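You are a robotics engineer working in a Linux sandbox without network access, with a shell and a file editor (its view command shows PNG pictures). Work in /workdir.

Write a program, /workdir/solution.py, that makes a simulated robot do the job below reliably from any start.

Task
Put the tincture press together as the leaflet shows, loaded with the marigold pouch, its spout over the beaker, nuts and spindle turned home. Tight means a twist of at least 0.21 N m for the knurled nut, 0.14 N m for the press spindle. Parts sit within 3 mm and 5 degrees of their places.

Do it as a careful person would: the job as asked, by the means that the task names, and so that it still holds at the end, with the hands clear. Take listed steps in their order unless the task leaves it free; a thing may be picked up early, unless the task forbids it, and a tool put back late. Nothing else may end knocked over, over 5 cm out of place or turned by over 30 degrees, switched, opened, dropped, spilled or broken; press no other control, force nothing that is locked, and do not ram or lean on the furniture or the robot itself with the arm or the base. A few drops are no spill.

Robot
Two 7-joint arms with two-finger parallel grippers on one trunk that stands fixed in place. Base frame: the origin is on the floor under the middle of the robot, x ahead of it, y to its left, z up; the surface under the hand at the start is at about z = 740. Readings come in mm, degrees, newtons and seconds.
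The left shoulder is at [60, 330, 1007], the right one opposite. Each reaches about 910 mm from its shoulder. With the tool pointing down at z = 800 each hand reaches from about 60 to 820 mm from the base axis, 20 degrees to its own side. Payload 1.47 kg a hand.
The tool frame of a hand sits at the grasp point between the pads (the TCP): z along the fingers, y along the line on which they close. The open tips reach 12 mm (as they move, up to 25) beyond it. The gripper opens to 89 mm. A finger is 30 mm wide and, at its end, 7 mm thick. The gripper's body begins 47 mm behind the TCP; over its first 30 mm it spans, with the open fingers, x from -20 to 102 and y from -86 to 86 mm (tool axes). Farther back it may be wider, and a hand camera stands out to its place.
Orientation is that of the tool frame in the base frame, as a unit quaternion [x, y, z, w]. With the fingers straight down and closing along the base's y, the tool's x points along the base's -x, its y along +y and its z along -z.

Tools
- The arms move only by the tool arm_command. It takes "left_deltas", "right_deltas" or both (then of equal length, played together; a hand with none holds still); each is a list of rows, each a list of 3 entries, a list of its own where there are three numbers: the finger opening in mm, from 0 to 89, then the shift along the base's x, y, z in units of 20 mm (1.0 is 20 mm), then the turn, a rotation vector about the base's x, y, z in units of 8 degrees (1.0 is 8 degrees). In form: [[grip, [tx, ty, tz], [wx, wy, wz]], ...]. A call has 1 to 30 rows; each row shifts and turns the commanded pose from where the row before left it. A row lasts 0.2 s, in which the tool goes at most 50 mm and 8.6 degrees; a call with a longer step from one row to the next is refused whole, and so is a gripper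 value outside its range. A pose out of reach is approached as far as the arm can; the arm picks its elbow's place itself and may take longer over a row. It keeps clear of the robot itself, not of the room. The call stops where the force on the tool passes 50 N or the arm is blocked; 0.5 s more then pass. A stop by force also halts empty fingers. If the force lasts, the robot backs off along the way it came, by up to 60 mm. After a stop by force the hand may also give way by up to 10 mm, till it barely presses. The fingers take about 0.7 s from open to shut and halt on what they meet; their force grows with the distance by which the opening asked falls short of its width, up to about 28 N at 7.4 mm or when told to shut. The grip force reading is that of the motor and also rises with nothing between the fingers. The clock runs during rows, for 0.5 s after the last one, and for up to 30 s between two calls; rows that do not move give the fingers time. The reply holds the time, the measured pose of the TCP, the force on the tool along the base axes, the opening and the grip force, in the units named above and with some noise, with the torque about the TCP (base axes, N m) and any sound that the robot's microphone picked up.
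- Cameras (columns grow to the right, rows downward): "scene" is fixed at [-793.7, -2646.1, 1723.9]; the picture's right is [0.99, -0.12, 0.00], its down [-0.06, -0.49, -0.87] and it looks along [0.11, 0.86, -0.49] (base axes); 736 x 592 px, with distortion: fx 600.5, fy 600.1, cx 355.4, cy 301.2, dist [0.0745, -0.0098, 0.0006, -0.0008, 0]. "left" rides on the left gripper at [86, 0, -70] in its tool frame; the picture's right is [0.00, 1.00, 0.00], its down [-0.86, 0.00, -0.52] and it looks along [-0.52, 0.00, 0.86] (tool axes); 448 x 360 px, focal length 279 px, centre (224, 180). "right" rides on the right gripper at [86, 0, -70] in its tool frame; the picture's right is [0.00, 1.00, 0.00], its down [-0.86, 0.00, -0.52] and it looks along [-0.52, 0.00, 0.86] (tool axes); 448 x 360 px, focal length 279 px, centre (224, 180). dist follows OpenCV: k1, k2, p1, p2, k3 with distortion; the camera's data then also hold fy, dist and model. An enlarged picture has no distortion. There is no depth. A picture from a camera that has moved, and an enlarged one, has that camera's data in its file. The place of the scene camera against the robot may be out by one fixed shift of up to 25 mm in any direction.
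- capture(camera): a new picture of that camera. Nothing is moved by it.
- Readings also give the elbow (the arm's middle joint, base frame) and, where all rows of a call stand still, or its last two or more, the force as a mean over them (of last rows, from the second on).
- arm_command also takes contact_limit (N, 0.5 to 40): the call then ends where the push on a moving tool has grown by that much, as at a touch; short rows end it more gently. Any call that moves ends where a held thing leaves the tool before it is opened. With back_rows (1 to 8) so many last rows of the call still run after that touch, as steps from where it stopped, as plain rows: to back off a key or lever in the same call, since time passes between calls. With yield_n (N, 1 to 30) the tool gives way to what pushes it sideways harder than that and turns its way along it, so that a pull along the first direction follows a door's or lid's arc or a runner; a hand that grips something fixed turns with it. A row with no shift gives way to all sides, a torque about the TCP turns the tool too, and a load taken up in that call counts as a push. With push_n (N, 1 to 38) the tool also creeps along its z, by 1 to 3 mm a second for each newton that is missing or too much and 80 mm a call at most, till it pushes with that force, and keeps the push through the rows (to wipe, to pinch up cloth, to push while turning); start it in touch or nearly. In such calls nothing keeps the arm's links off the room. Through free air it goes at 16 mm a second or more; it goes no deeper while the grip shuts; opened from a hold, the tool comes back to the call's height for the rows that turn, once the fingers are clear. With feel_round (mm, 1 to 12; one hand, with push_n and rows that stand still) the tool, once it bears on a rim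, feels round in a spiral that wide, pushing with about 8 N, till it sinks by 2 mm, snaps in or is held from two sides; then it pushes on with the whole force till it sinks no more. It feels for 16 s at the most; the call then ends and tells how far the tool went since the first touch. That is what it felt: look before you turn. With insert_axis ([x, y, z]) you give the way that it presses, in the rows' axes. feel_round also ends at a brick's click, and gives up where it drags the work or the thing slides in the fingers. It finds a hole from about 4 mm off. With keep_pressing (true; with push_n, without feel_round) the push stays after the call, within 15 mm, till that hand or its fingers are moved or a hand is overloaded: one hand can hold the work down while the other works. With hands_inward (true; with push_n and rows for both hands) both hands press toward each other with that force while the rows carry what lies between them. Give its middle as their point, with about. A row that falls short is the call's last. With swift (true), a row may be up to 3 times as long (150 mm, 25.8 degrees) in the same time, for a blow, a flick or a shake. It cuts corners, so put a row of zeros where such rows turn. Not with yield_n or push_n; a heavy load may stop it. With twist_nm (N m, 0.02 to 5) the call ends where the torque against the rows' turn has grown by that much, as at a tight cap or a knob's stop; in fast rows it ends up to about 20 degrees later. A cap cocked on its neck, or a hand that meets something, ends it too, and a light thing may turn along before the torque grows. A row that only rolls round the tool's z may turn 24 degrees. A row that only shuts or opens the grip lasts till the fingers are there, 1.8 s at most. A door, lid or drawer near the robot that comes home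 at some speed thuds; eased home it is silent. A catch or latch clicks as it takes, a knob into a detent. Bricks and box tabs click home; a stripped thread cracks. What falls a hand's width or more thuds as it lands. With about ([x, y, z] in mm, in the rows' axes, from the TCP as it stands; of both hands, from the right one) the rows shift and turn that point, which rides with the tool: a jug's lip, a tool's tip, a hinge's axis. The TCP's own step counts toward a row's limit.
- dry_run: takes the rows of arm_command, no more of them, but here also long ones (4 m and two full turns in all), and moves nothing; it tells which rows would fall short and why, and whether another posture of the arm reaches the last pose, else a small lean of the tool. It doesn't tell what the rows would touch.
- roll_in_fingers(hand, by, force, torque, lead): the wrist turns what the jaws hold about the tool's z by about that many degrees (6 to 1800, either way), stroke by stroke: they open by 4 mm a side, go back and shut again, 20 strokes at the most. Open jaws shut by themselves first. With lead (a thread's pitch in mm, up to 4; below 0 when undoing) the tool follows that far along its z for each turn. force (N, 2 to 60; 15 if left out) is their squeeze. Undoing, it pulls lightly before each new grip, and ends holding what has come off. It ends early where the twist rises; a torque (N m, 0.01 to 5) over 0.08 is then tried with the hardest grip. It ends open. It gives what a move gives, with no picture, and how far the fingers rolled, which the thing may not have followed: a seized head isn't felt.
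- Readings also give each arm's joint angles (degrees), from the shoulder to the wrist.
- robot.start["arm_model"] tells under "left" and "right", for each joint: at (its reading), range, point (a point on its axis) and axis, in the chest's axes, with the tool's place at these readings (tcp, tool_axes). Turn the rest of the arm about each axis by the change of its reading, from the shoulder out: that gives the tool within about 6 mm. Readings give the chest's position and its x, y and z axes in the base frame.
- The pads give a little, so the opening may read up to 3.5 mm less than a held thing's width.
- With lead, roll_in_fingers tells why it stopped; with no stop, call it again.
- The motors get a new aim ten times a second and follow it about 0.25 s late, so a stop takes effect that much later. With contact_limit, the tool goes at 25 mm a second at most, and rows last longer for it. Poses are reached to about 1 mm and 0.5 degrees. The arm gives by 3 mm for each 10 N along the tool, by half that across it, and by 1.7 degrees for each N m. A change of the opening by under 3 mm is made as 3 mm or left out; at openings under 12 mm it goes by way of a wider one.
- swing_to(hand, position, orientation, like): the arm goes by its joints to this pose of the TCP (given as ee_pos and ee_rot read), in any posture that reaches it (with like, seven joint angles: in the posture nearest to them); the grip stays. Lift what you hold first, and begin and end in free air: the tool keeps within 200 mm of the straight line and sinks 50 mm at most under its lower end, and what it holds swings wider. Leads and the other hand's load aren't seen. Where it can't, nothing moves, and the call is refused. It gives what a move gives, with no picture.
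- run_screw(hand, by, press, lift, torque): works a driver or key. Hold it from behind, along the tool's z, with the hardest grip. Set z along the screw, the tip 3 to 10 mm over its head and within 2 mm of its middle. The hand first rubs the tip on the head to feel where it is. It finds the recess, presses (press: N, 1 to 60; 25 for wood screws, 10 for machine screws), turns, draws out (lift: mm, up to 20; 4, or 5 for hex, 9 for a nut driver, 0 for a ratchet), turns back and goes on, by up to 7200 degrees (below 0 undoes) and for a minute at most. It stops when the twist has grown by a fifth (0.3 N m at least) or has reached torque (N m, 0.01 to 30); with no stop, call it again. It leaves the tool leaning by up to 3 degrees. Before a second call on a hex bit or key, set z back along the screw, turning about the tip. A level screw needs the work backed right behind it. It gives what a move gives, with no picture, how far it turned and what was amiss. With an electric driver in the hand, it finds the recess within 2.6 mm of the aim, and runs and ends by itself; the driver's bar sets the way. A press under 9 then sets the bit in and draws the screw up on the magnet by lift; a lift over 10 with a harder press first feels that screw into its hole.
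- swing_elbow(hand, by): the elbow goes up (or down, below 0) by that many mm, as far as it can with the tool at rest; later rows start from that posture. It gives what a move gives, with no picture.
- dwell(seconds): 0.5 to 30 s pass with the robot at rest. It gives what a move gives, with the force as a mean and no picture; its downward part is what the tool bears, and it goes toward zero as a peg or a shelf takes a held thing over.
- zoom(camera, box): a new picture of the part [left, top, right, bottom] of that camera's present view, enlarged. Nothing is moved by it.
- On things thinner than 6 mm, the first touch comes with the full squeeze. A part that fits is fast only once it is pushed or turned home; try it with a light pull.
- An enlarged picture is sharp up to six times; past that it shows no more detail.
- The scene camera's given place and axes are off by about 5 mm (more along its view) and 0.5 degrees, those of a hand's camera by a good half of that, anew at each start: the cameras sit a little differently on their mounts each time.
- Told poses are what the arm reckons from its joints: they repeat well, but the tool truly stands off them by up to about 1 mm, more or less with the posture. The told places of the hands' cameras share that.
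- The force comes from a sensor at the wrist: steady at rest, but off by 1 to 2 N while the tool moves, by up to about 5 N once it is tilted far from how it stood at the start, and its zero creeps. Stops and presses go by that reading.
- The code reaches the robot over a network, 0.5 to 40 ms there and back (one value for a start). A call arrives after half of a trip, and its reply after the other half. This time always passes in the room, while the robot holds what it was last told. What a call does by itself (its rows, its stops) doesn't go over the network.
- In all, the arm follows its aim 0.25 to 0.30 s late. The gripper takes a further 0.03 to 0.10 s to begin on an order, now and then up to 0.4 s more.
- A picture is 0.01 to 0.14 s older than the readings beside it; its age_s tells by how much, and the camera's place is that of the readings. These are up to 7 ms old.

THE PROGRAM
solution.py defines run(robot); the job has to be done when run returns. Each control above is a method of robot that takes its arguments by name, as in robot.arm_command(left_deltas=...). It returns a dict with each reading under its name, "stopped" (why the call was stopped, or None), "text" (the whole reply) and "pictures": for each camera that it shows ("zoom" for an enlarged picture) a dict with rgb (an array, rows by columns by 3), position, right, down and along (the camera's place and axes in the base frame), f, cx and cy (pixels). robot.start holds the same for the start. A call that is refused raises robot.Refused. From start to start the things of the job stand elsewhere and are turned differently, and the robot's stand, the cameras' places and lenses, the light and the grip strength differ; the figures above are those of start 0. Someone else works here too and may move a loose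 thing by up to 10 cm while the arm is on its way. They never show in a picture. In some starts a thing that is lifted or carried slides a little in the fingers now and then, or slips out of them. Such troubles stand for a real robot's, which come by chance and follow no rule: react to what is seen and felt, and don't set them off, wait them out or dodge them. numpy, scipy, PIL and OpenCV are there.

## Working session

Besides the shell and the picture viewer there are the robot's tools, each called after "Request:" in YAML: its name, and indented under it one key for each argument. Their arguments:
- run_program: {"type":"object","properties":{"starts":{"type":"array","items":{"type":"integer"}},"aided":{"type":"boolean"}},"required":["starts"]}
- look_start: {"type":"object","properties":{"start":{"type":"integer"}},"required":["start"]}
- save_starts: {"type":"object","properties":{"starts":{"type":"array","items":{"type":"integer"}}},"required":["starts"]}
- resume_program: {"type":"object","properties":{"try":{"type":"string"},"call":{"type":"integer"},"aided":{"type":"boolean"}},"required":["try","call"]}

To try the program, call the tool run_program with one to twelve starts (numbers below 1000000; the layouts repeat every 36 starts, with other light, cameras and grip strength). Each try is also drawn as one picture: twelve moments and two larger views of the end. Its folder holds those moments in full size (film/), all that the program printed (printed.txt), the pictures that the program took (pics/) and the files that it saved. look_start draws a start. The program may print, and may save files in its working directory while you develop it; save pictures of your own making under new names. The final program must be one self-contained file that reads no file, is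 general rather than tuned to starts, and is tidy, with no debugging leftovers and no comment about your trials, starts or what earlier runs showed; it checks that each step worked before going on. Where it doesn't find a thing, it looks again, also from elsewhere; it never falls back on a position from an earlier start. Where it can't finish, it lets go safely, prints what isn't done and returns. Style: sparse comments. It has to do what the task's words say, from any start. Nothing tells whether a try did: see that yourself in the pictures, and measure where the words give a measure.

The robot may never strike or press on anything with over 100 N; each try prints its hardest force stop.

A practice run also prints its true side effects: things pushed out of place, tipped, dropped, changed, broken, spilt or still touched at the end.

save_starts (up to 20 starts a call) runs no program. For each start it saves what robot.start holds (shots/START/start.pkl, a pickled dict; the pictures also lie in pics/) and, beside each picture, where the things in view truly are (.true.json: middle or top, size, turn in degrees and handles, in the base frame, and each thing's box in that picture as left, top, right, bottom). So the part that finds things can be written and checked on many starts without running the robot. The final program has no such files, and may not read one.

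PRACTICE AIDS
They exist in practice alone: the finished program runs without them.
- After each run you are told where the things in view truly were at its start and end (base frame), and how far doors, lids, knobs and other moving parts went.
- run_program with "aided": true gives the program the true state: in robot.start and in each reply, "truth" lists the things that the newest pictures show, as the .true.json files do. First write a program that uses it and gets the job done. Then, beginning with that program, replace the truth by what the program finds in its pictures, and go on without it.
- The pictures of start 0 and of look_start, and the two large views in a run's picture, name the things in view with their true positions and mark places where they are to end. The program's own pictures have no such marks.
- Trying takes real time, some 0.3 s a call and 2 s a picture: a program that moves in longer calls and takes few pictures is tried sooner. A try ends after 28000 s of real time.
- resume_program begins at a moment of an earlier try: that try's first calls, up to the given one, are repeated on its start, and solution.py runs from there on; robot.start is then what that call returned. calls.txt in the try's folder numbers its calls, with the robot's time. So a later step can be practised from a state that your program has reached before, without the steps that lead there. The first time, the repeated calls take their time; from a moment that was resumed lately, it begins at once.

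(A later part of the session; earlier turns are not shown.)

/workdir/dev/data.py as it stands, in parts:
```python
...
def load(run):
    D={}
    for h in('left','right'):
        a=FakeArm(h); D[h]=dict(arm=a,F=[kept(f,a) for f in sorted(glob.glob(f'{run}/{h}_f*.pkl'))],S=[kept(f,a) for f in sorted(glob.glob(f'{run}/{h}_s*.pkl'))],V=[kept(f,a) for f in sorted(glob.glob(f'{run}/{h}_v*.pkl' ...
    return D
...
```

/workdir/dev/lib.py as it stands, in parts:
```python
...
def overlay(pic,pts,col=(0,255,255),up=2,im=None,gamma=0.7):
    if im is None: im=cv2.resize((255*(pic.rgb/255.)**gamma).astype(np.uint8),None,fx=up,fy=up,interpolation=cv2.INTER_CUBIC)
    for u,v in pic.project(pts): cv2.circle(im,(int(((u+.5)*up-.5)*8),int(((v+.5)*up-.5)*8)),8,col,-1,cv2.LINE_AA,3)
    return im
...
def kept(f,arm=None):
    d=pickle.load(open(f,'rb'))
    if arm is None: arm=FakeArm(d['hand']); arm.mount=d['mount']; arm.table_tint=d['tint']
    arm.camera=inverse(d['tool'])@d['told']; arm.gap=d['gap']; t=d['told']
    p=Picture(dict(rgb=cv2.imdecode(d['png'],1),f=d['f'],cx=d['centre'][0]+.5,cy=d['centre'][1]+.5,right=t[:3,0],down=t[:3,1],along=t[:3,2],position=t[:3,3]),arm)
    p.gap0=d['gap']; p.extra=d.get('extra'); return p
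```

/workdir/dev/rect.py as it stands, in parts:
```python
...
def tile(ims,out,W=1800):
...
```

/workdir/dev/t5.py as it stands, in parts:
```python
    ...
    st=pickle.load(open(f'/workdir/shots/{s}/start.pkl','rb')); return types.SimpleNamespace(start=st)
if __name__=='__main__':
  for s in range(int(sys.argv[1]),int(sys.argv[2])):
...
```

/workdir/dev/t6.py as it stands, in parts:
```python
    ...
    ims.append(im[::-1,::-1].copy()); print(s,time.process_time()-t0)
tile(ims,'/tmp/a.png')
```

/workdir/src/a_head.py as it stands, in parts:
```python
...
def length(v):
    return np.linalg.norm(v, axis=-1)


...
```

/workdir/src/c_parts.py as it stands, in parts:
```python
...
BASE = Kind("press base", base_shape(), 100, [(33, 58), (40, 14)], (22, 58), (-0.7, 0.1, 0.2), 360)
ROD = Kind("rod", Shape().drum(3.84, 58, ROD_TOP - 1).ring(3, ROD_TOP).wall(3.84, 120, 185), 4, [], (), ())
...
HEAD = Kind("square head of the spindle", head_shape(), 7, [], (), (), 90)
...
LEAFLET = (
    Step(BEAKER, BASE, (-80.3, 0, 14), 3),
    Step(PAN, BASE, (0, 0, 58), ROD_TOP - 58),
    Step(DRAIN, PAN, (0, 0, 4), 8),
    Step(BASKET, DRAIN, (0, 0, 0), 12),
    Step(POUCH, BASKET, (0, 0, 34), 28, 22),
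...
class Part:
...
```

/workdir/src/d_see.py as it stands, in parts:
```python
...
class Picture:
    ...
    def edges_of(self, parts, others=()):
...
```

```bash
cd /workdir && cut -c1-150 runs/027_start0/log.txt | grep -v "spotted\|hover\|look\|load\|stage" | sed 's/ rt[0-9]*\]  *play/]/; s/  */ /g'
```

```text
[1 1s] left 2 [] moved [ 0. 0. 37.1] tool-aim [ 0.1 -0.2 0.6] [-0.11 -0. -0. ] True
[3 5s] right 2 [] moved [ 0. 0. 85.] tool-aim [-0.6 -0.2 0.7] [-0.11 -0.11 0.11] True
[5 10s] left 2 [] moved [ 70.4 -20.3 -0.1] tool-aim [ 0.2 -0.1 -0.6] [-0.47 0.4 -0.01] True
[6 12s] left 1 [] moved [0. 0. 0.] tool-aim [ 0.1 0. -0.5] [-0.47 0.4 -0.01] True
[8 13s] left 1 [] moved [0. 0. 0.] tool-aim [ 0.1 0. -0.5] [-0.47 0.4 -0.01] True
[10 15s] left 1 [] moved [0. 0. 0.] tool-aim [ 0.1 0. -0.5] [-0.47 0.4 -0.01] True
[13 16s] right 2 [] moved [69.8 19.9 0.4] tool-aim [ 0.1 -0.5 0.2] [-0.11 0.26 -0.03] True
[14 17s] right 1 [] moved [0. 0. 0.] tool-aim [-0.1 -0.2 0.3] [-0.11 0.15 -0.03] True
[16 18s] right 1 [] moved [0. 0. 0.] tool-aim [-0.1 -0.2 0.3] [-0.11 0.15 -0.03] True
[18 20s] right 1 [] moved [0. 0. 0.] tool-aim [-0.1 -0.2 0.3] [-0.11 0.15 -0.03] True
[22 21s] right 4 [] moved [-70. -20. 0.] tool-aim [-0.6 -0.2 0.4] [ 0.06 -0.15 -0.34] True
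[24 23s] left 8 [] moved [ 0. -260. 0.] tool-aim [ 0.4 -0.9 -0.2] [-0.27 0.4 -0.31] True
[31 26s] left 9 [] moved [280. 0. 0.] tool-aim [ 0.6 0.3 -0.5] [-0.19 0.26 -0.17] True
[38 28s] left 8 [] moved [ 0. 260. 0.] tool-aim [ 0. -0.4 -0.1] [-0.3 0.26 -0.2 ] True
[45 31s] left 9 [] moved [-280. 0. 0.] tool-aim [ 0.5 -0.4 -0.1] [-0.08 0.26 -0.14] True
[52 32s] left 4 [] moved [-70. 20. 0.] tool-aim [ 0.1 -0.3 -0.1] [-0.34 -0.15 -0.06] True
[54 35s] right 9 [] moved [ 70. 280. 0.] tool-aim [0.3 0.6 0.2] [-0.19 0.15 -0.17] True
[61 37s] right 9 [] moved [280. 0. 0.] tool-aim [ 0.5 -0.8 0.3] [ 0.14 0.15 -0.08] True
[68 40s] right 8 [] moved [ 0. -260. 0.] tool-aim [-0.6 -0.3 0.4] [ 0.14 0.15 -0.08] True
[75 43s] right 9 [] moved [-280. 0. 0.] tool-aim [0. 0.3 0.1] [-0.05 0.15 -0.25] True
[82 48s] right 10 [] moved [ 98.4 321.9 -10. ] tool-aim [ 0.04 -0.3 0.5 ] [-0.09 0.14 -0.1 ] True
[87 52s] right 18 [] moved [ 29.5 -58.8 0. ] tool-aim [-0.79 -0.88 1.2 ] [ 0.02 -0.11 0.12] True
[90 52s rt59] calibrated right 0.91 [-0.52 -0.14 -1.83 0.02 -0.12 -0.1 ] [557.54 -79.76 739.83] -0.14
[92 56s] right 14 [] moved [-197.9 -283.1 10. ] tool-aim [-1.2 -1.1 0. ] [ 0.27 0.08 -0.19] True
[94 59s] left 15 [] moved [ 208.4 -439.6 -10.2] tool-aim [ 0.24 -0.34 -0.33] [ 0.25 0.3 -0.3 ] True
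[99 64s] left 18 [] moved [-41.8 -50.8 0. ] tool-aim [ 0.18 -0.13 -0.53] [-0.31 0.19 -0.16] True
[102 64s rt69] calibrated left 0.84 [-0.9 0.25 1.61 0.15 0.02 -0.05] [557.82 -80.42 740.77] -0.01
[102 64s rt81] PLAN beaker direct 6.55 left [-90. -0. -0.] [-0.01 -0. 0. ] [ 362.88 -181.26 740. ] [477.52 -80.4 754.77]
[104 79s] left 14 [] moved [-166.5 490.4 10.2] tool-aim [-0.5 -0.2 -1.2] [-0.32 -0.04 -0.17] True
[106 83s] left 17 [] moved [ 22.9 -591.3 -280.3] tool-aim [-0.68 0.36 -1.94] [ 0.41 0.41 -0.16] True
[107 84s] left 1 [] moved [0. 0. 0.] tool-aim [-0.58 0.46 -1.64] [0.41 0.41 0. ] True
[109 85s] left 2 [] moved [ 1.3 -0. -18.4] tool-aim [-0.32 0.4 -1.19] [ 0.24 0.41 -0. ] True
[110 88s] left 13 ['contact_limit'] moved [ 0. 0. -45.] tool-aim [-0.12 0.2 -0.59] [ 0.24 0.41 -0. ] True
[111 88s rt96] low 0.62 [0.01 0.21 0. ] ERR [-0.5 0.5 0. ] yaw 38.0 tilt 0/0.0 true [ 364. -181. 740.]
[112 90s] left 1 [] moved [0. 0. 0.] tool-aim [-0.12 0.2 -0.49] [ 0.24 0.41 -0. ] True
[112 90s rt98] grip 41.5 [-0.36 0.27 0.44] joint [ 0. -0.06 0.18] grasp [-0.46 0. 0.97] y 0.59
[113 91s] left 2 [] moved [ 0. 0. 45.] tool-aim [-0.82 0.3 -0.89] [ 0.24 0.41 -0. ] True
[115 94s] left 15 [] moved [ 63.8 100.9 185.7] tool-aim [-0.68 -0.11 -1.81] [-0.34 0.23 -0.1 ] True
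[119 96s] left 7 [] moved [ 50.1 0.2 -188.6] tool-aim [-0.73 0.42 -2.48] [-0.34 0.11 -0.23] True
[122 98s] left 2 [] moved [ 1.1 -0.5 -6.3] tool-aim [-0.35 -0.41 -1.67] [-0.12 0.13 0.1 ] True
[123 98s] left 2 [] moved [-0.4 0.8 -7.8] tool-aim [-0.77 0.1 -1.26] [-0.47 0.04 -0.14] True
[124 99s] left 2 [] moved [ 0.4 -0.5 -5.4] tool-aim [-1.17 -0.13 -1.84] [-0.13 0.06 0.08] True
[125 102s] left 10 ['contact_limit'] moved [ 0. 0. -8.9] tool-aim [-0.77 -0.73 0. ] [-0.13 0.06 0.08] False
[125 102s rt116] down True -0.69 [-0.3 -0.4 0.7] [-0.01 -0.01 0.01] [-0.02 -0.52]
[126 103s] left 1 [] moved [0. 0. 0.] tool-aim [-0.77 -0.73 0. ] [-0.13 0.06 0.08] True
[127 104s] left 3 [] moved [ 0. 0. 65.] tool-aim [-1.07 -0.33 -0.1 ] [-0.25 0.05 0.08] True
[128 104s rt118] LEFT beaker 0.79 [ 0.15 -0.09 -0.09 0. 0. -0. ] ERR [-0.2 0.7 1.3] yaw 129.0 tilt 0/0.0 true [478. -81. 754.]
[130 108s] left 16 [] moved [-139.2 490.4 265. ] tool-aim [-0.8 0.3 -1. ] [-0.07 0.3 -0.25] True
[132 110s] right 8 [] moved [ 160. 160. -130.] tool-aim [-1.1 -0.2 0. ] [ 0.1 0.14 -0.06] True
[132 110s rt122] steps down
[133 111s] right 2 [] moved [ 0. 0. -3.] tool-aim [-1.2 -0.7 -0.4] [ 0.11 0.16 -0.2 ] True
[134 112s] right 2 [] moved [ 0. 0. -3.] tool-aim [-1.1 -0.8 0.2] [ 0.11 0.16 -0.2 ] True
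[135 113s] right 2 [] moved [ 0. 0. -3.] tool-aim [-1.2 -0.6 0.1] [ 0.11 0.16 -0.2 ] True
[136 114s] right 2 [] moved [ 0. 0. -3.] tool-aim [-1.3 -0.7 0. ] [ 0.11 0.16 -0.2 ] True
[137 115s] right 2 [] moved [ 0. 0. -3.] tool-aim [-0.9 -1. 0.3] [ 0.11 0.16 -0.2 ] True
[138 116s] right 2 [] moved [ 0. 0. -3.] tool-aim [-0.8 -0.9 0.3] [ 0.11 0.16 -0.2 ] True
[139 117s] right 2 [] moved [ 0. 0. -3.] tool-aim [-0.8 -0.9 0.1] [ 0.11 0.16 -0.2 ] True
[140 118s] right 2 [] moved [ 0. 0. -3.] tool-aim [-0.7 -1. 0.2] [ 0.11 0.16 -0.2 ] True
[141 119s] right 2 [] moved [ 0. 0. -3.] tool-aim [-1.4 -1. 0. ] [ 0.11 0.16 -0.2 ] True
[142 120s] right 2 [] moved [ 0. 0. -3.] tool-aim [-1.6 -1. -0.1] [ 0.11 0.16 -0.2 ] True
[143 121s] right 2 [] moved [ 0. 0. -3.] tool-aim [-1.1 -0.2 0.8] [ 0.11 0.16 -0.2 ] True
[144 122s] right 2 [] moved [ 0. 0. -3.] tool-aim [-1.2 -0.3 0.6] [ 0.11 0.16 -0.2 ] True
[144 122s rt130] still
[145 122s] right 2 [] moved [0. 0. 0.] tool-aim [-1.2 -0.3 0.7] [ 0.11 0.16 -0.2 ] True
[146 123s] right 2 [] moved [0. 0. 0.] tool-aim [-1.2 -0.3 0.7] [ 0.11 0.16 -0.2 ] True
[147 124s] right 2 [] moved [0. 0. 0.] tool-aim [-1.2 -0.3 0.7] [ 0.11 0.16 -0.2 ] True
[147 124s rt132] guarded
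[148 125s] right 3 ['contact_limit'] moved [ 0. 0. -3.] tool-aim [-0.8 -0.1 -0.1] [ 0.11 0.16 -0.2 ] True
[149 127s] right 3 ['contact_limit'] moved [ 0. 0. -3.] tool-aim [-1. -1.2 -0.1] [ 0.11 0.16 -0.2 ] True
[150 128s] right 3 ['contact_limit'] moved [ 0. 0. -3.] tool-aim [-0.7 -0.9 0.6] [ 0.11 0.16 -0.2 ] True
[151 129s] right 3 ['contact_limit'] moved [ 0. 0. -3.] tool-aim [-1.5 -0.7 0. ] [ 0.11 0.16 -0.2 ] True
[152 130s] right 3 ['contact_limit'] moved [ 0. 0. -3.] tool-aim [-1.4 -0.7 -0.4] [ 0.11 0.16 -0.2 ] True
[153 131s] right 3 ['contact_limit'] moved [ 0. 0. -3.] tool-aim [-1.2 -0.6 0.6] [ 0.11 0.16 -0.2 ] True
[154 132s] right 3 ['contact_limit'] moved [ 0. 0. -3.] tool-aim [-1. -0.8 0.3] [ 0.11 0.16 -0.2 ] True
[155 133s] right 3 ['contact_limit'] moved [ 0. 0. -3.] tool-aim [-1. -0.8 -0.1] [ 0.11 0.16 -0.2 ] True
[155 133s rt139] lateral (0.5, 0, 0)
[156 134s] right 2 [] moved [0.5 0. 0. ] tool-aim [-1.4 -0.9 0.1] [ 0.11 0.16 -0.2 ] True
[157 135s] right 2 [] moved [0.5 0. 0. ] tool-aim [-0.7 -0.8 -0.2] [ 0.11 0.16 -0.2 ] True
[158 136s] right 2 [] moved [0.5 0. 0. ] tool-aim [-1.3 -0.9 -0.2] [ 0.11 0.16 -0.2 ] True
[159 137s] right 2 [] moved [0.5 0. 0. ] tool-aim [-0.7 -1. -0.1] [ 0.11 0.16 -0.2 ] True
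[160 138s] right 2 [] moved [0.5 0. 0. ] tool-aim [-1.3 -1. -0.1] [ 0.11 0.16 -0.2 ] True
[161 139s] right 2 [] moved [0.5 0. 0. ] tool-aim [-0.7 -0.1 -0.1] [ 0.11 0.16 -0.2 ] True
[161 139s rt143] lateral (-0.5, 0, 0)
[162 140s] right 2 [] moved [-0.5 0. 0. ] tool-aim [-1.4 -0.1 0. ] [ 0.11 0.16 -0.2 ] True
[163 141s] right 2 [] moved [-0.5 0. 0. ] tool-aim [-0.8 0. 0.1] [ 0.11 0.16 -0.2 ] True
[164 142s] right 2 [] moved [-0.5 0. 0. ] tool-aim [-1.5 -0.9 0. ] [ 0.11 0.16 -0.2 ] True
[165 143s] right 2 [] moved [-0.5 0. 0. ] tool-aim [-1. -0.9 0.1] [ 0.11 0.16 -0.2 ] True
[166 144s] right 2 [] moved [-0.5 0. 0. ] tool-aim [-1.3 -1.1 -0.2] [ 0.11 0.16 -0.2 ] True
[167 145s] right 2 [] moved [-0.5 0. 0. ] tool-aim [-0.7 -1. -0.1] [ 0.11 0.16 -0.2 ] True
[167 145s rt147] lateral (0, 0.5, 0)
[168 146s] right 2 [] moved [0. 0.5 0. ] tool-aim [-0.7 -0.4 0. ] [ 0.11 0.16 -0.2 ] True
[169 146s] right 2 [] moved [0. 0.5 0. ] tool-aim [-0.7 -1. -0.1] [ 0.11 0.16 -0.2 ] True
[170 147s] right 2 [] moved [0. 0.5 0. ] tool-aim [-0.7 -0.4 -0.3] [ 0.11 0.16 -0.2 ] True
[171 148s] right 2 [] moved [0. 0.5 0. ] tool-aim [-0.8 -1.1 -0.3] [ 0.11 0.16 -0.2 ] True
[172 149s] right 2 [] moved [0. 0.5 0. ] tool-aim [-1.5 -0.5 -0.2] [ 0.11 0.16 -0.2 ] True
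[173 150s] right 2 [] moved [0. 0.5 0. ] tool-aim [-1.4 -0.9 -0.2] [ 0.11 0.16 -0.2 ] True
[173 150s rt150] lateral (0, -0.5, 0)
[174 151s] right 2 [] moved [ 0. -0.5 0. ] tool-aim [-1.4 -0.4 -0.2] [ 0.11 0.16 -0.2 ] True
[175 152s] right 2 [] moved [ 0. -0.5 0. ] tool-aim [-0.4 -0.8 -0.1] [ 0.11 0.16 -0.2 ] True
[176 153s] right 2 [] moved [ 0. -0.5 0. ] tool-aim [-0.5 -0.4 -0.1] [ 0.11 0.16 -0.2 ] True
[177 154s] right 2 [] moved [ 0. -0.5 0. ] tool-aim [-0.8 -1.2 -0.1] [ 0.11 0.16 -0.2 ] True
[178 155s] right 2 [] moved [ 0. -0.5 0. ] tool-aim [-0.8 -0.5 -0.1] [ 0.11 0.16 -0.2 ] True
[179 156s] right 2 [] moved [ 0. -0.5 0. ] tool-aim [-0.8 -1.1 -0.1] [ 0.11 0.16 -0.2 ] True
[179 156s rt154] done
```

```bash
cd /workdir/dev && cat > view.py <<'EOF'
from lib import *
KINDS = {k.name: k for k in (BASE, ROD, HEAD, *(s.kind for s in LEAFLET))}
def getk(f,arm=None):
    p=kept(f,arm); d=pickle.load(open(f,'rb'))
    p.parts=[Part(KINDS[n],T) for n,T in (p.extra or [])]
    if d.get('load'):
        n,g=d['load']; same=[q for q in p.parts if q.kind.name==n and length(q.at-(p.tool@g)[:3,3])<15]
        p.load,p.grasp=(same[0] if same else Part(KINDS[n],p.tool@g)),g
    return p
if __name__=='__main__':
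    ims=[]
    for k in sys.argv[3:]:
        for f in sorted(glob.glob(f'/workdir/runs/{sys.argv[1]}/k{k}*.pkl')):
            p=getk(f); up=float(sys.argv[2])
            im=overlay(p,p.edges_of(p.parts)[0],up=up) if p.parts else p.rgb.copy()
            cv2.putText(im,f.split('/')[-1][:-4],(4,14),0,.5,(255,255,0),1); ims.append(im)
    tile(ims,'/tmp/a.png')
EOF
ls ../runs/026_start4/k0[01]*; python view.py 026_start4 1.3 004 005 006 011 012 013 014 015 016
```

```text
../runs/026_start4/k001_109_hover.pkl
../runs/026_start4/k002_112_low.pkl
../runs/026_start4/k003_118_look1.pkl
../runs/026_start4/k004_118_look1.pkl
../runs/026_start4/k005_122_load.pkl
../runs/026_start4/k006_122_look2.pkl
../runs/026_start4/k007_150_left.pkl
../runs/026_start4/k008_156_hover.pkl
../runs/026_start4/k009_159_low.pkl
../runs/026_start4/k010_166_look1.pkl
../runs/026_start4/k011_166_look1.pkl
../runs/026_start4/k012_166_look1.pkl
../runs/026_start4/k013_171_load.pkl
../runs/026_start4/k014_171_look2.pkl
../runs/026_start4/k015_171_look2.pkl
../runs/026_start4/k016_204_left.pkl
../runs/026_start4/k017_210_hover.pkl
../runs/026_start4/k018_213_low.pkl
../runs/026_start4/k019_219_look1.pkl
```

View /tmp/a.png

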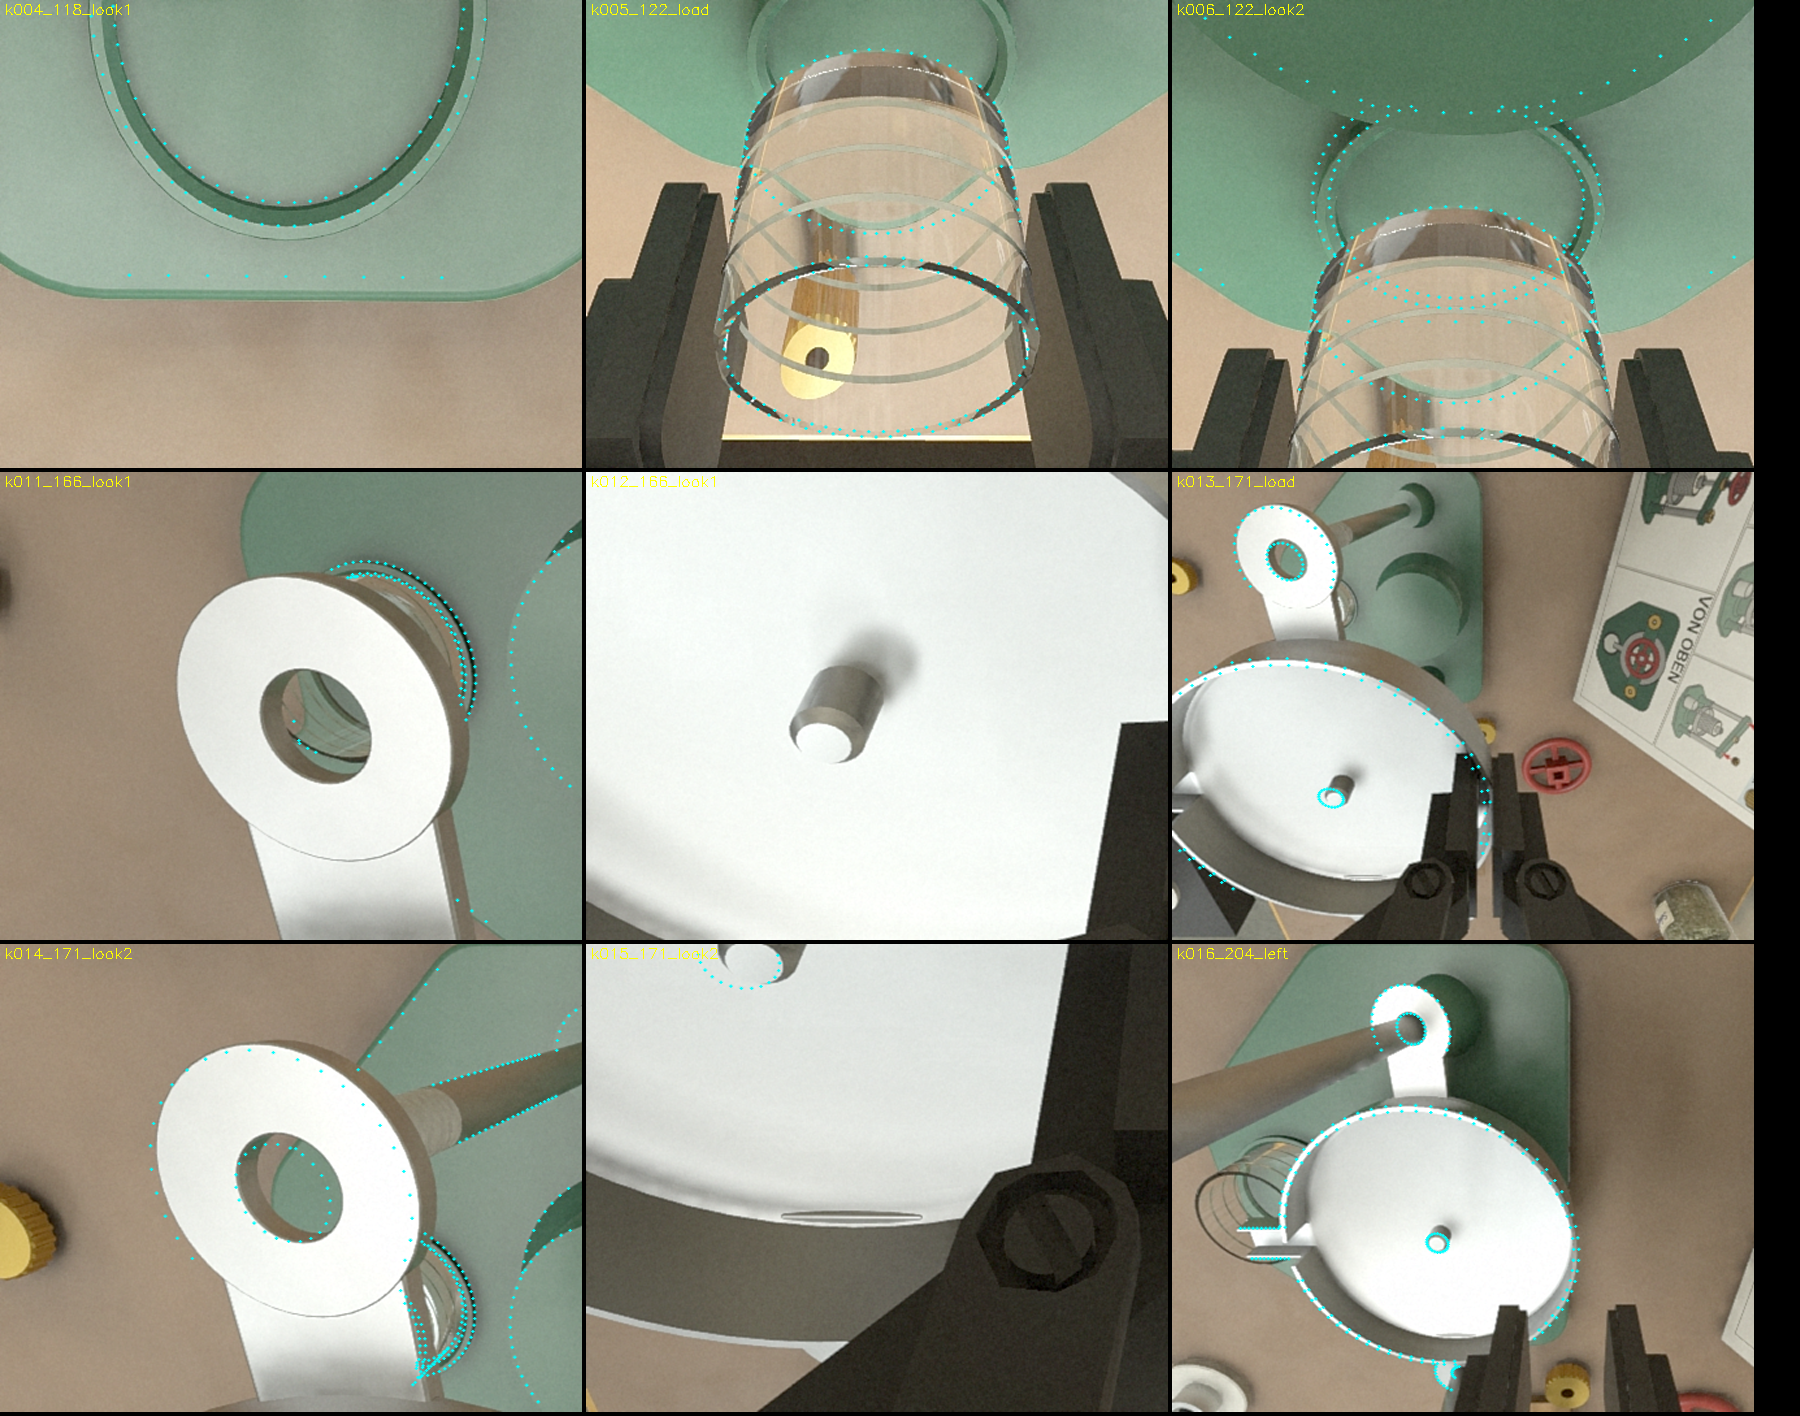

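```bash
cd /workdir/dev && ls ../runs/026_start4/ | grep '^k' | sed -n '17,80p' | tr '\n' ' '; python view.py 026_start4 1.0 003 020 021 022 023 027 028 029 030 034 035 036 037 041 042 043; cp /tmp/a.png /tmp/b.png; python view.py 026_start4 1.0 048 049 050 051 062 063 064 065 066 067 071 072 073 074 044
```

```text
k017_210_hover.pkl k018_213_low.pkl k019_219_look1.pkl k020_219_look1.pkl k021_223_load.pkl k022_223_look2.pkl k023_233_left.pkl k024_239_hover.pkl k025_242_low.pkl k026_248_look1.pkl k027_248_look1.pkl k028_252_load.pkl k029_252_look2.pkl k030_259_left.pkl k031_265_hover.pkl k032_268_low.pkl k033_274_look1.pkl k034_274_look1.pkl k035_278_load.pkl k036_278_look2.pkl k037_285_left.pkl k038_291_hover.pkl k039_294_low.pkl k040_300_look1.pkl k041_300_look1.pkl k042_304_load.pkl k043_304_look2.pkl k044_392_left.pkl k045_398_hover.pkl k046_401_low.pkl k047_407_look1.pkl k048_407_look1.pkl k049_411_load.pkl k050_411_look2.pkl k051_422_left.pkl k052_429_hover.pkl k053_432_low.pkl k054_438_look1.pkl k055_438_look1.pkl k056_442_load.pkl k057_442_look2.pkl k058_450_left.pkl k059_456_hover.pkl k060_459_low.pkl k061_466_look1.pkl k062_466_look1.pkl k063_466_look1.pkl k064_471_load.pkl k065_471_look2.pkl k066_471_look2.pkl k067_496_left.pkl k068_502_hover.pkl k069_505_low.pkl k070_511_look1.pkl k071_511_look1.pkl k072_515_load.pkl k073_515_look2.pkl k074_525_left.pkl 
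```

View /tmp/b.png

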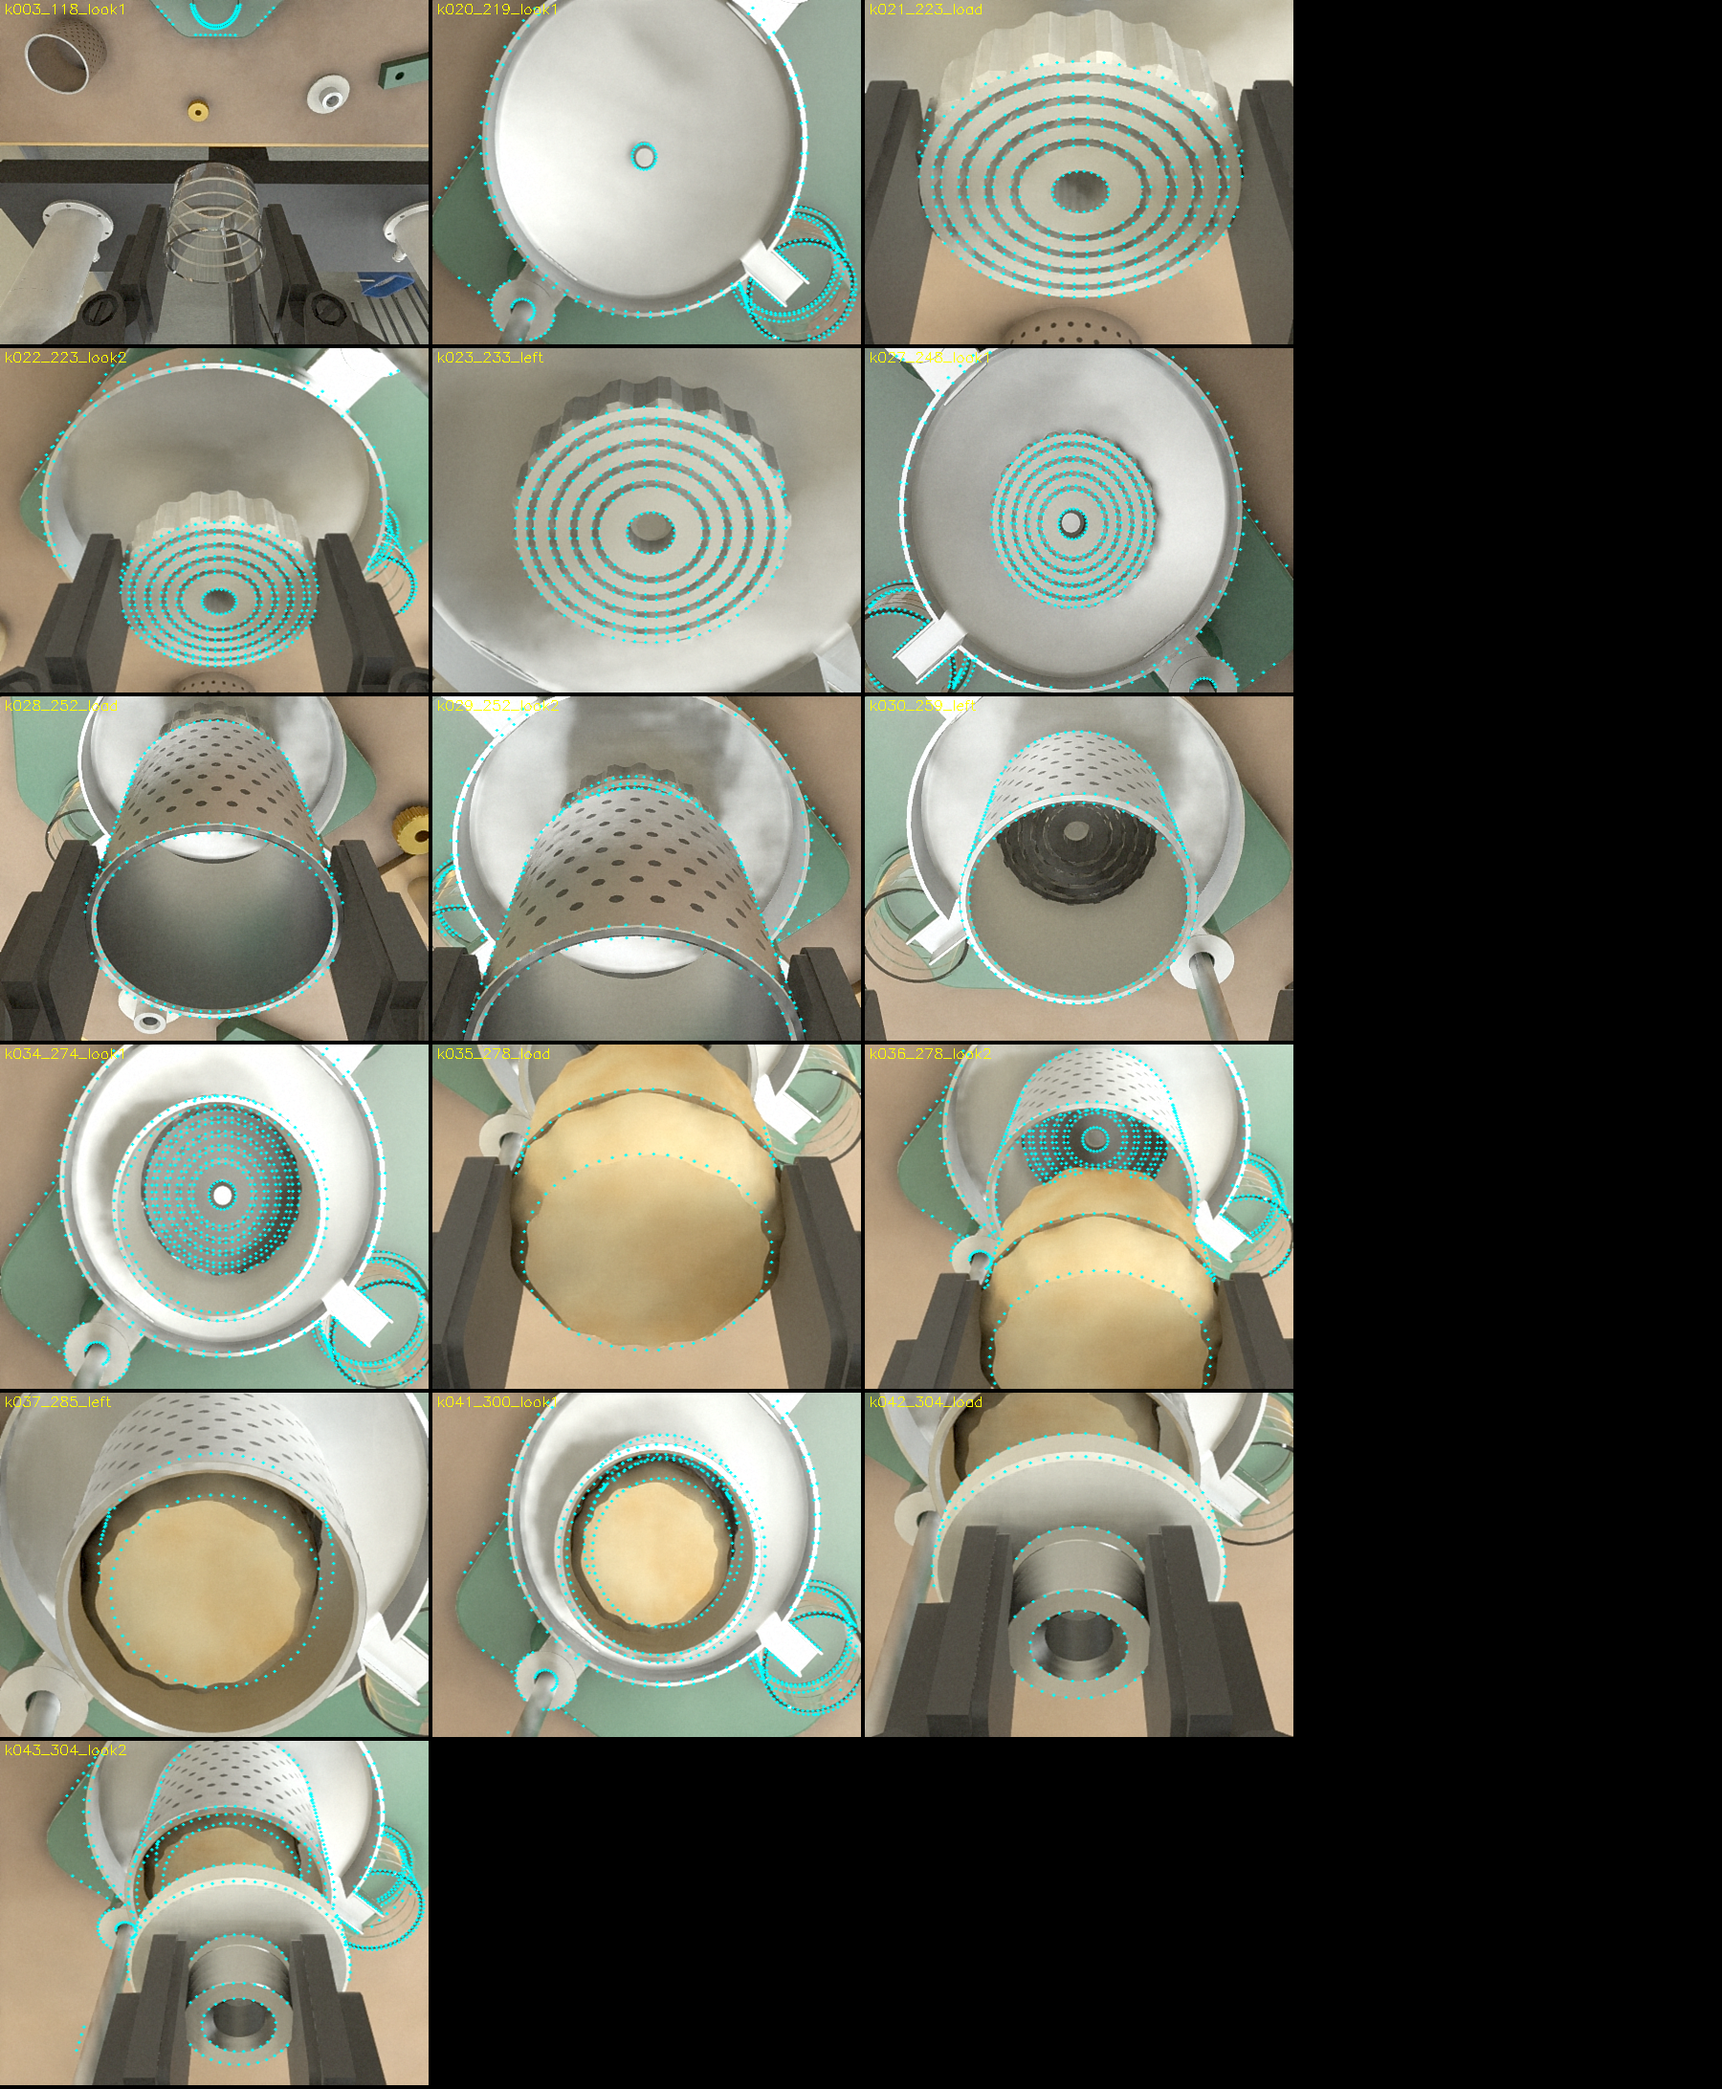

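View /tmp/a.png

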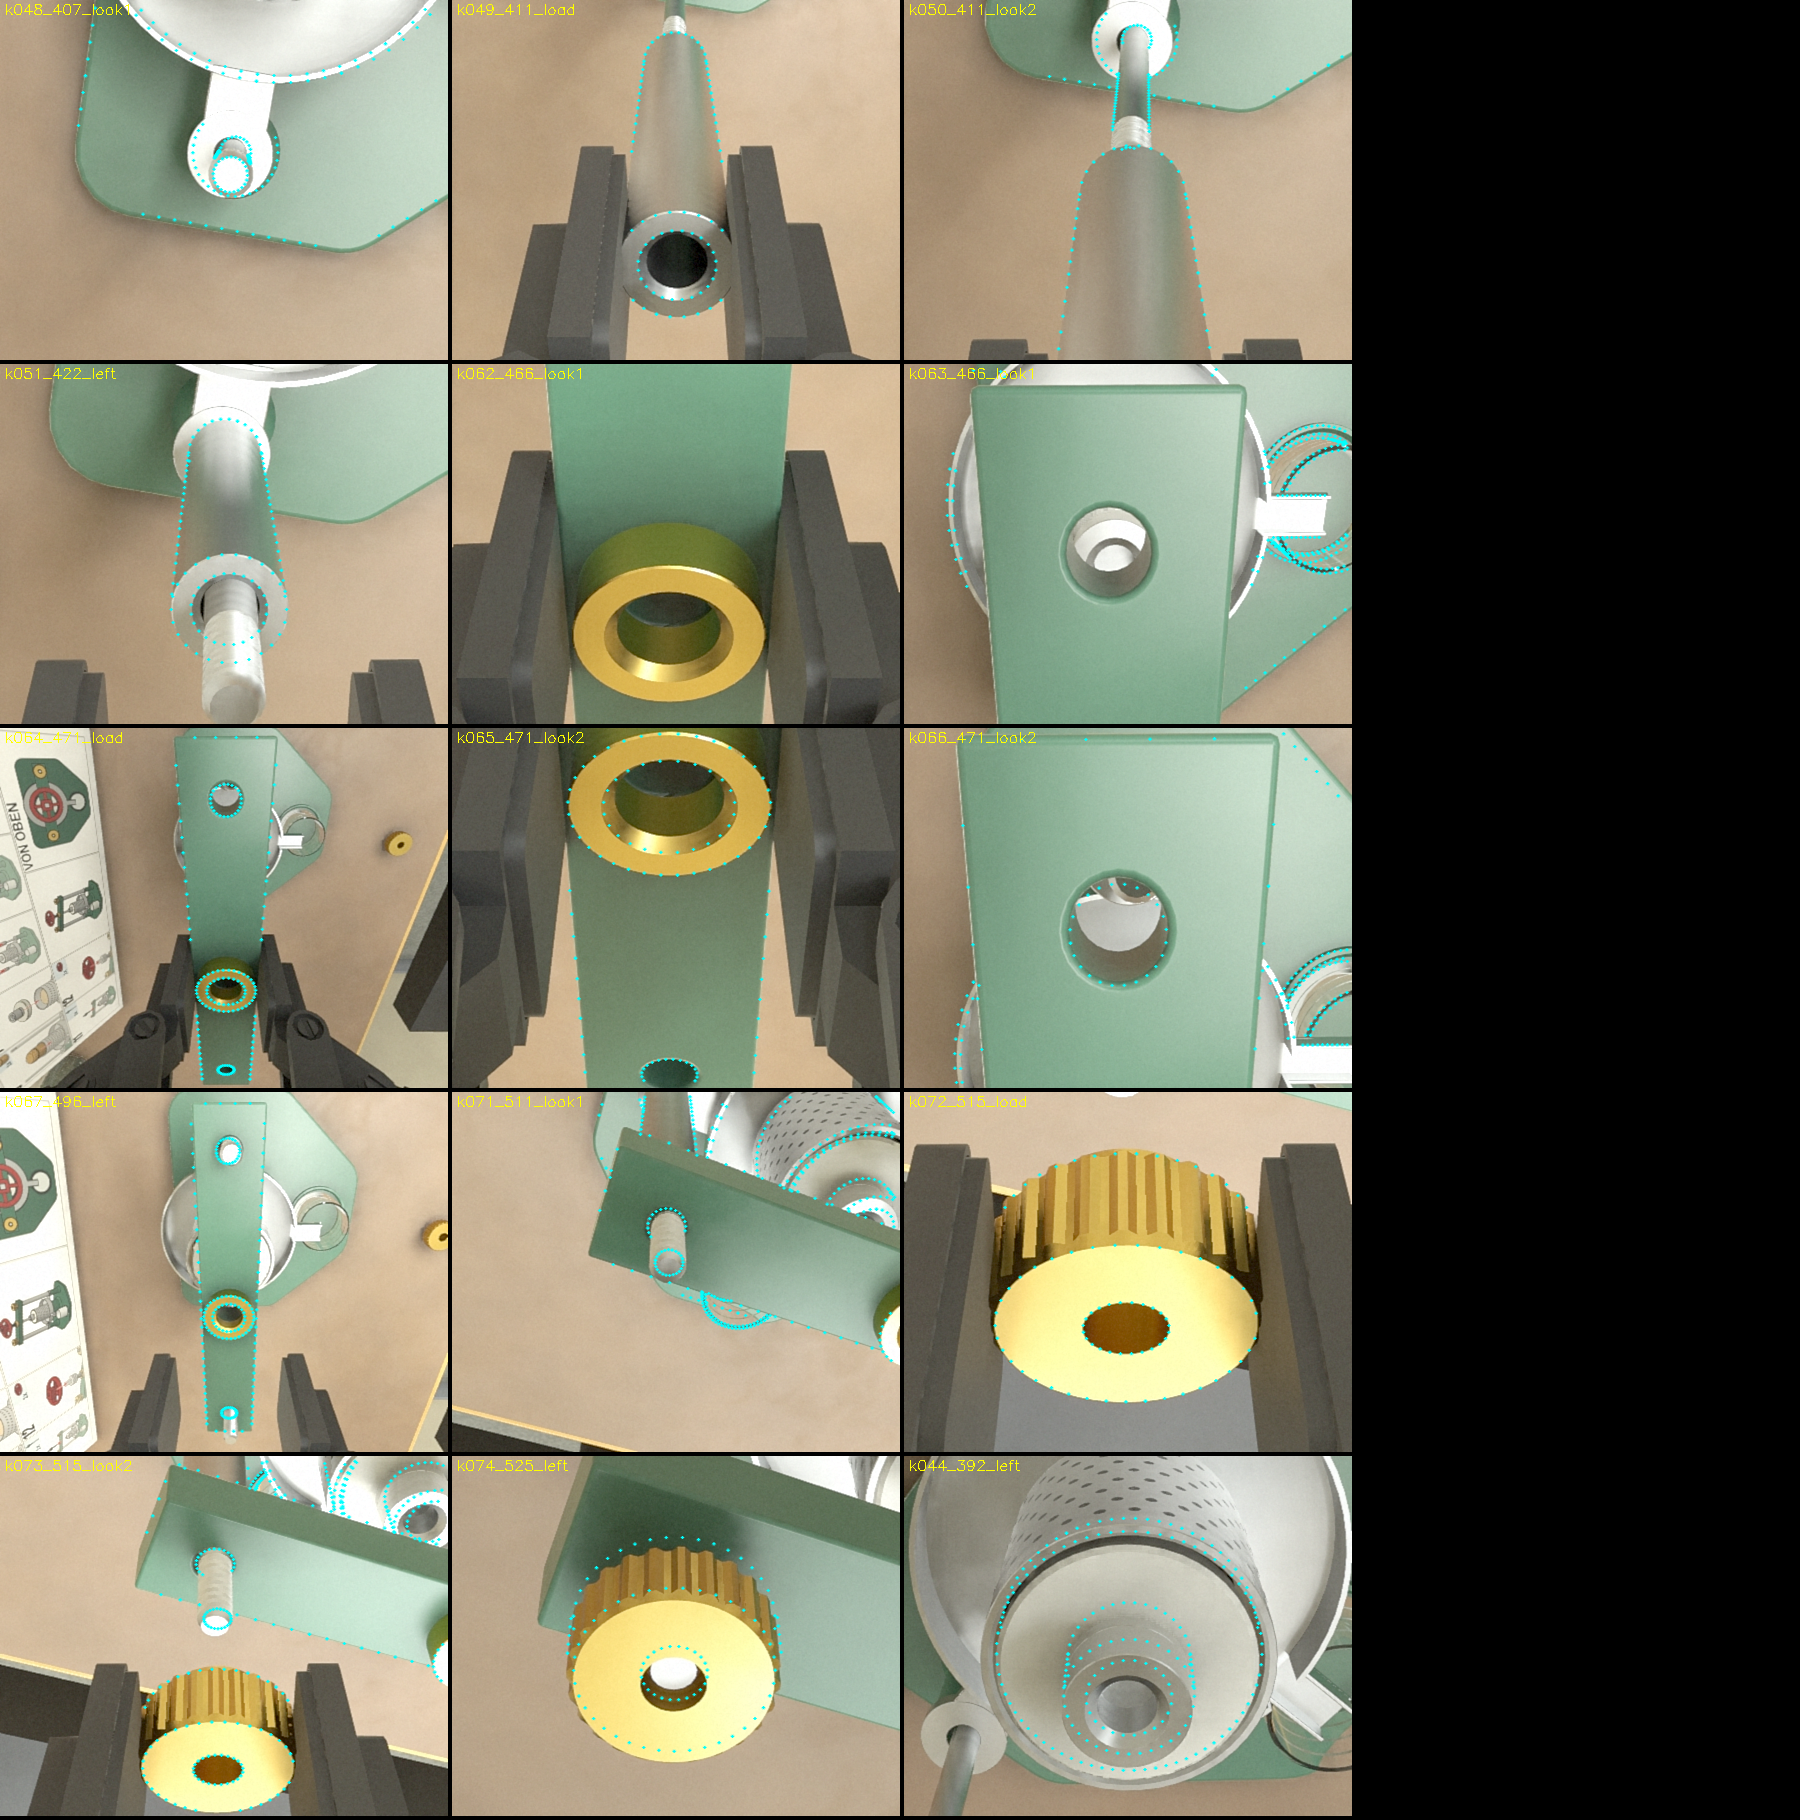

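```bash
cd /workdir/dev && python view.py 026_start0 1.3 008 009 013 014 015 007
```

```text
(no output)
```

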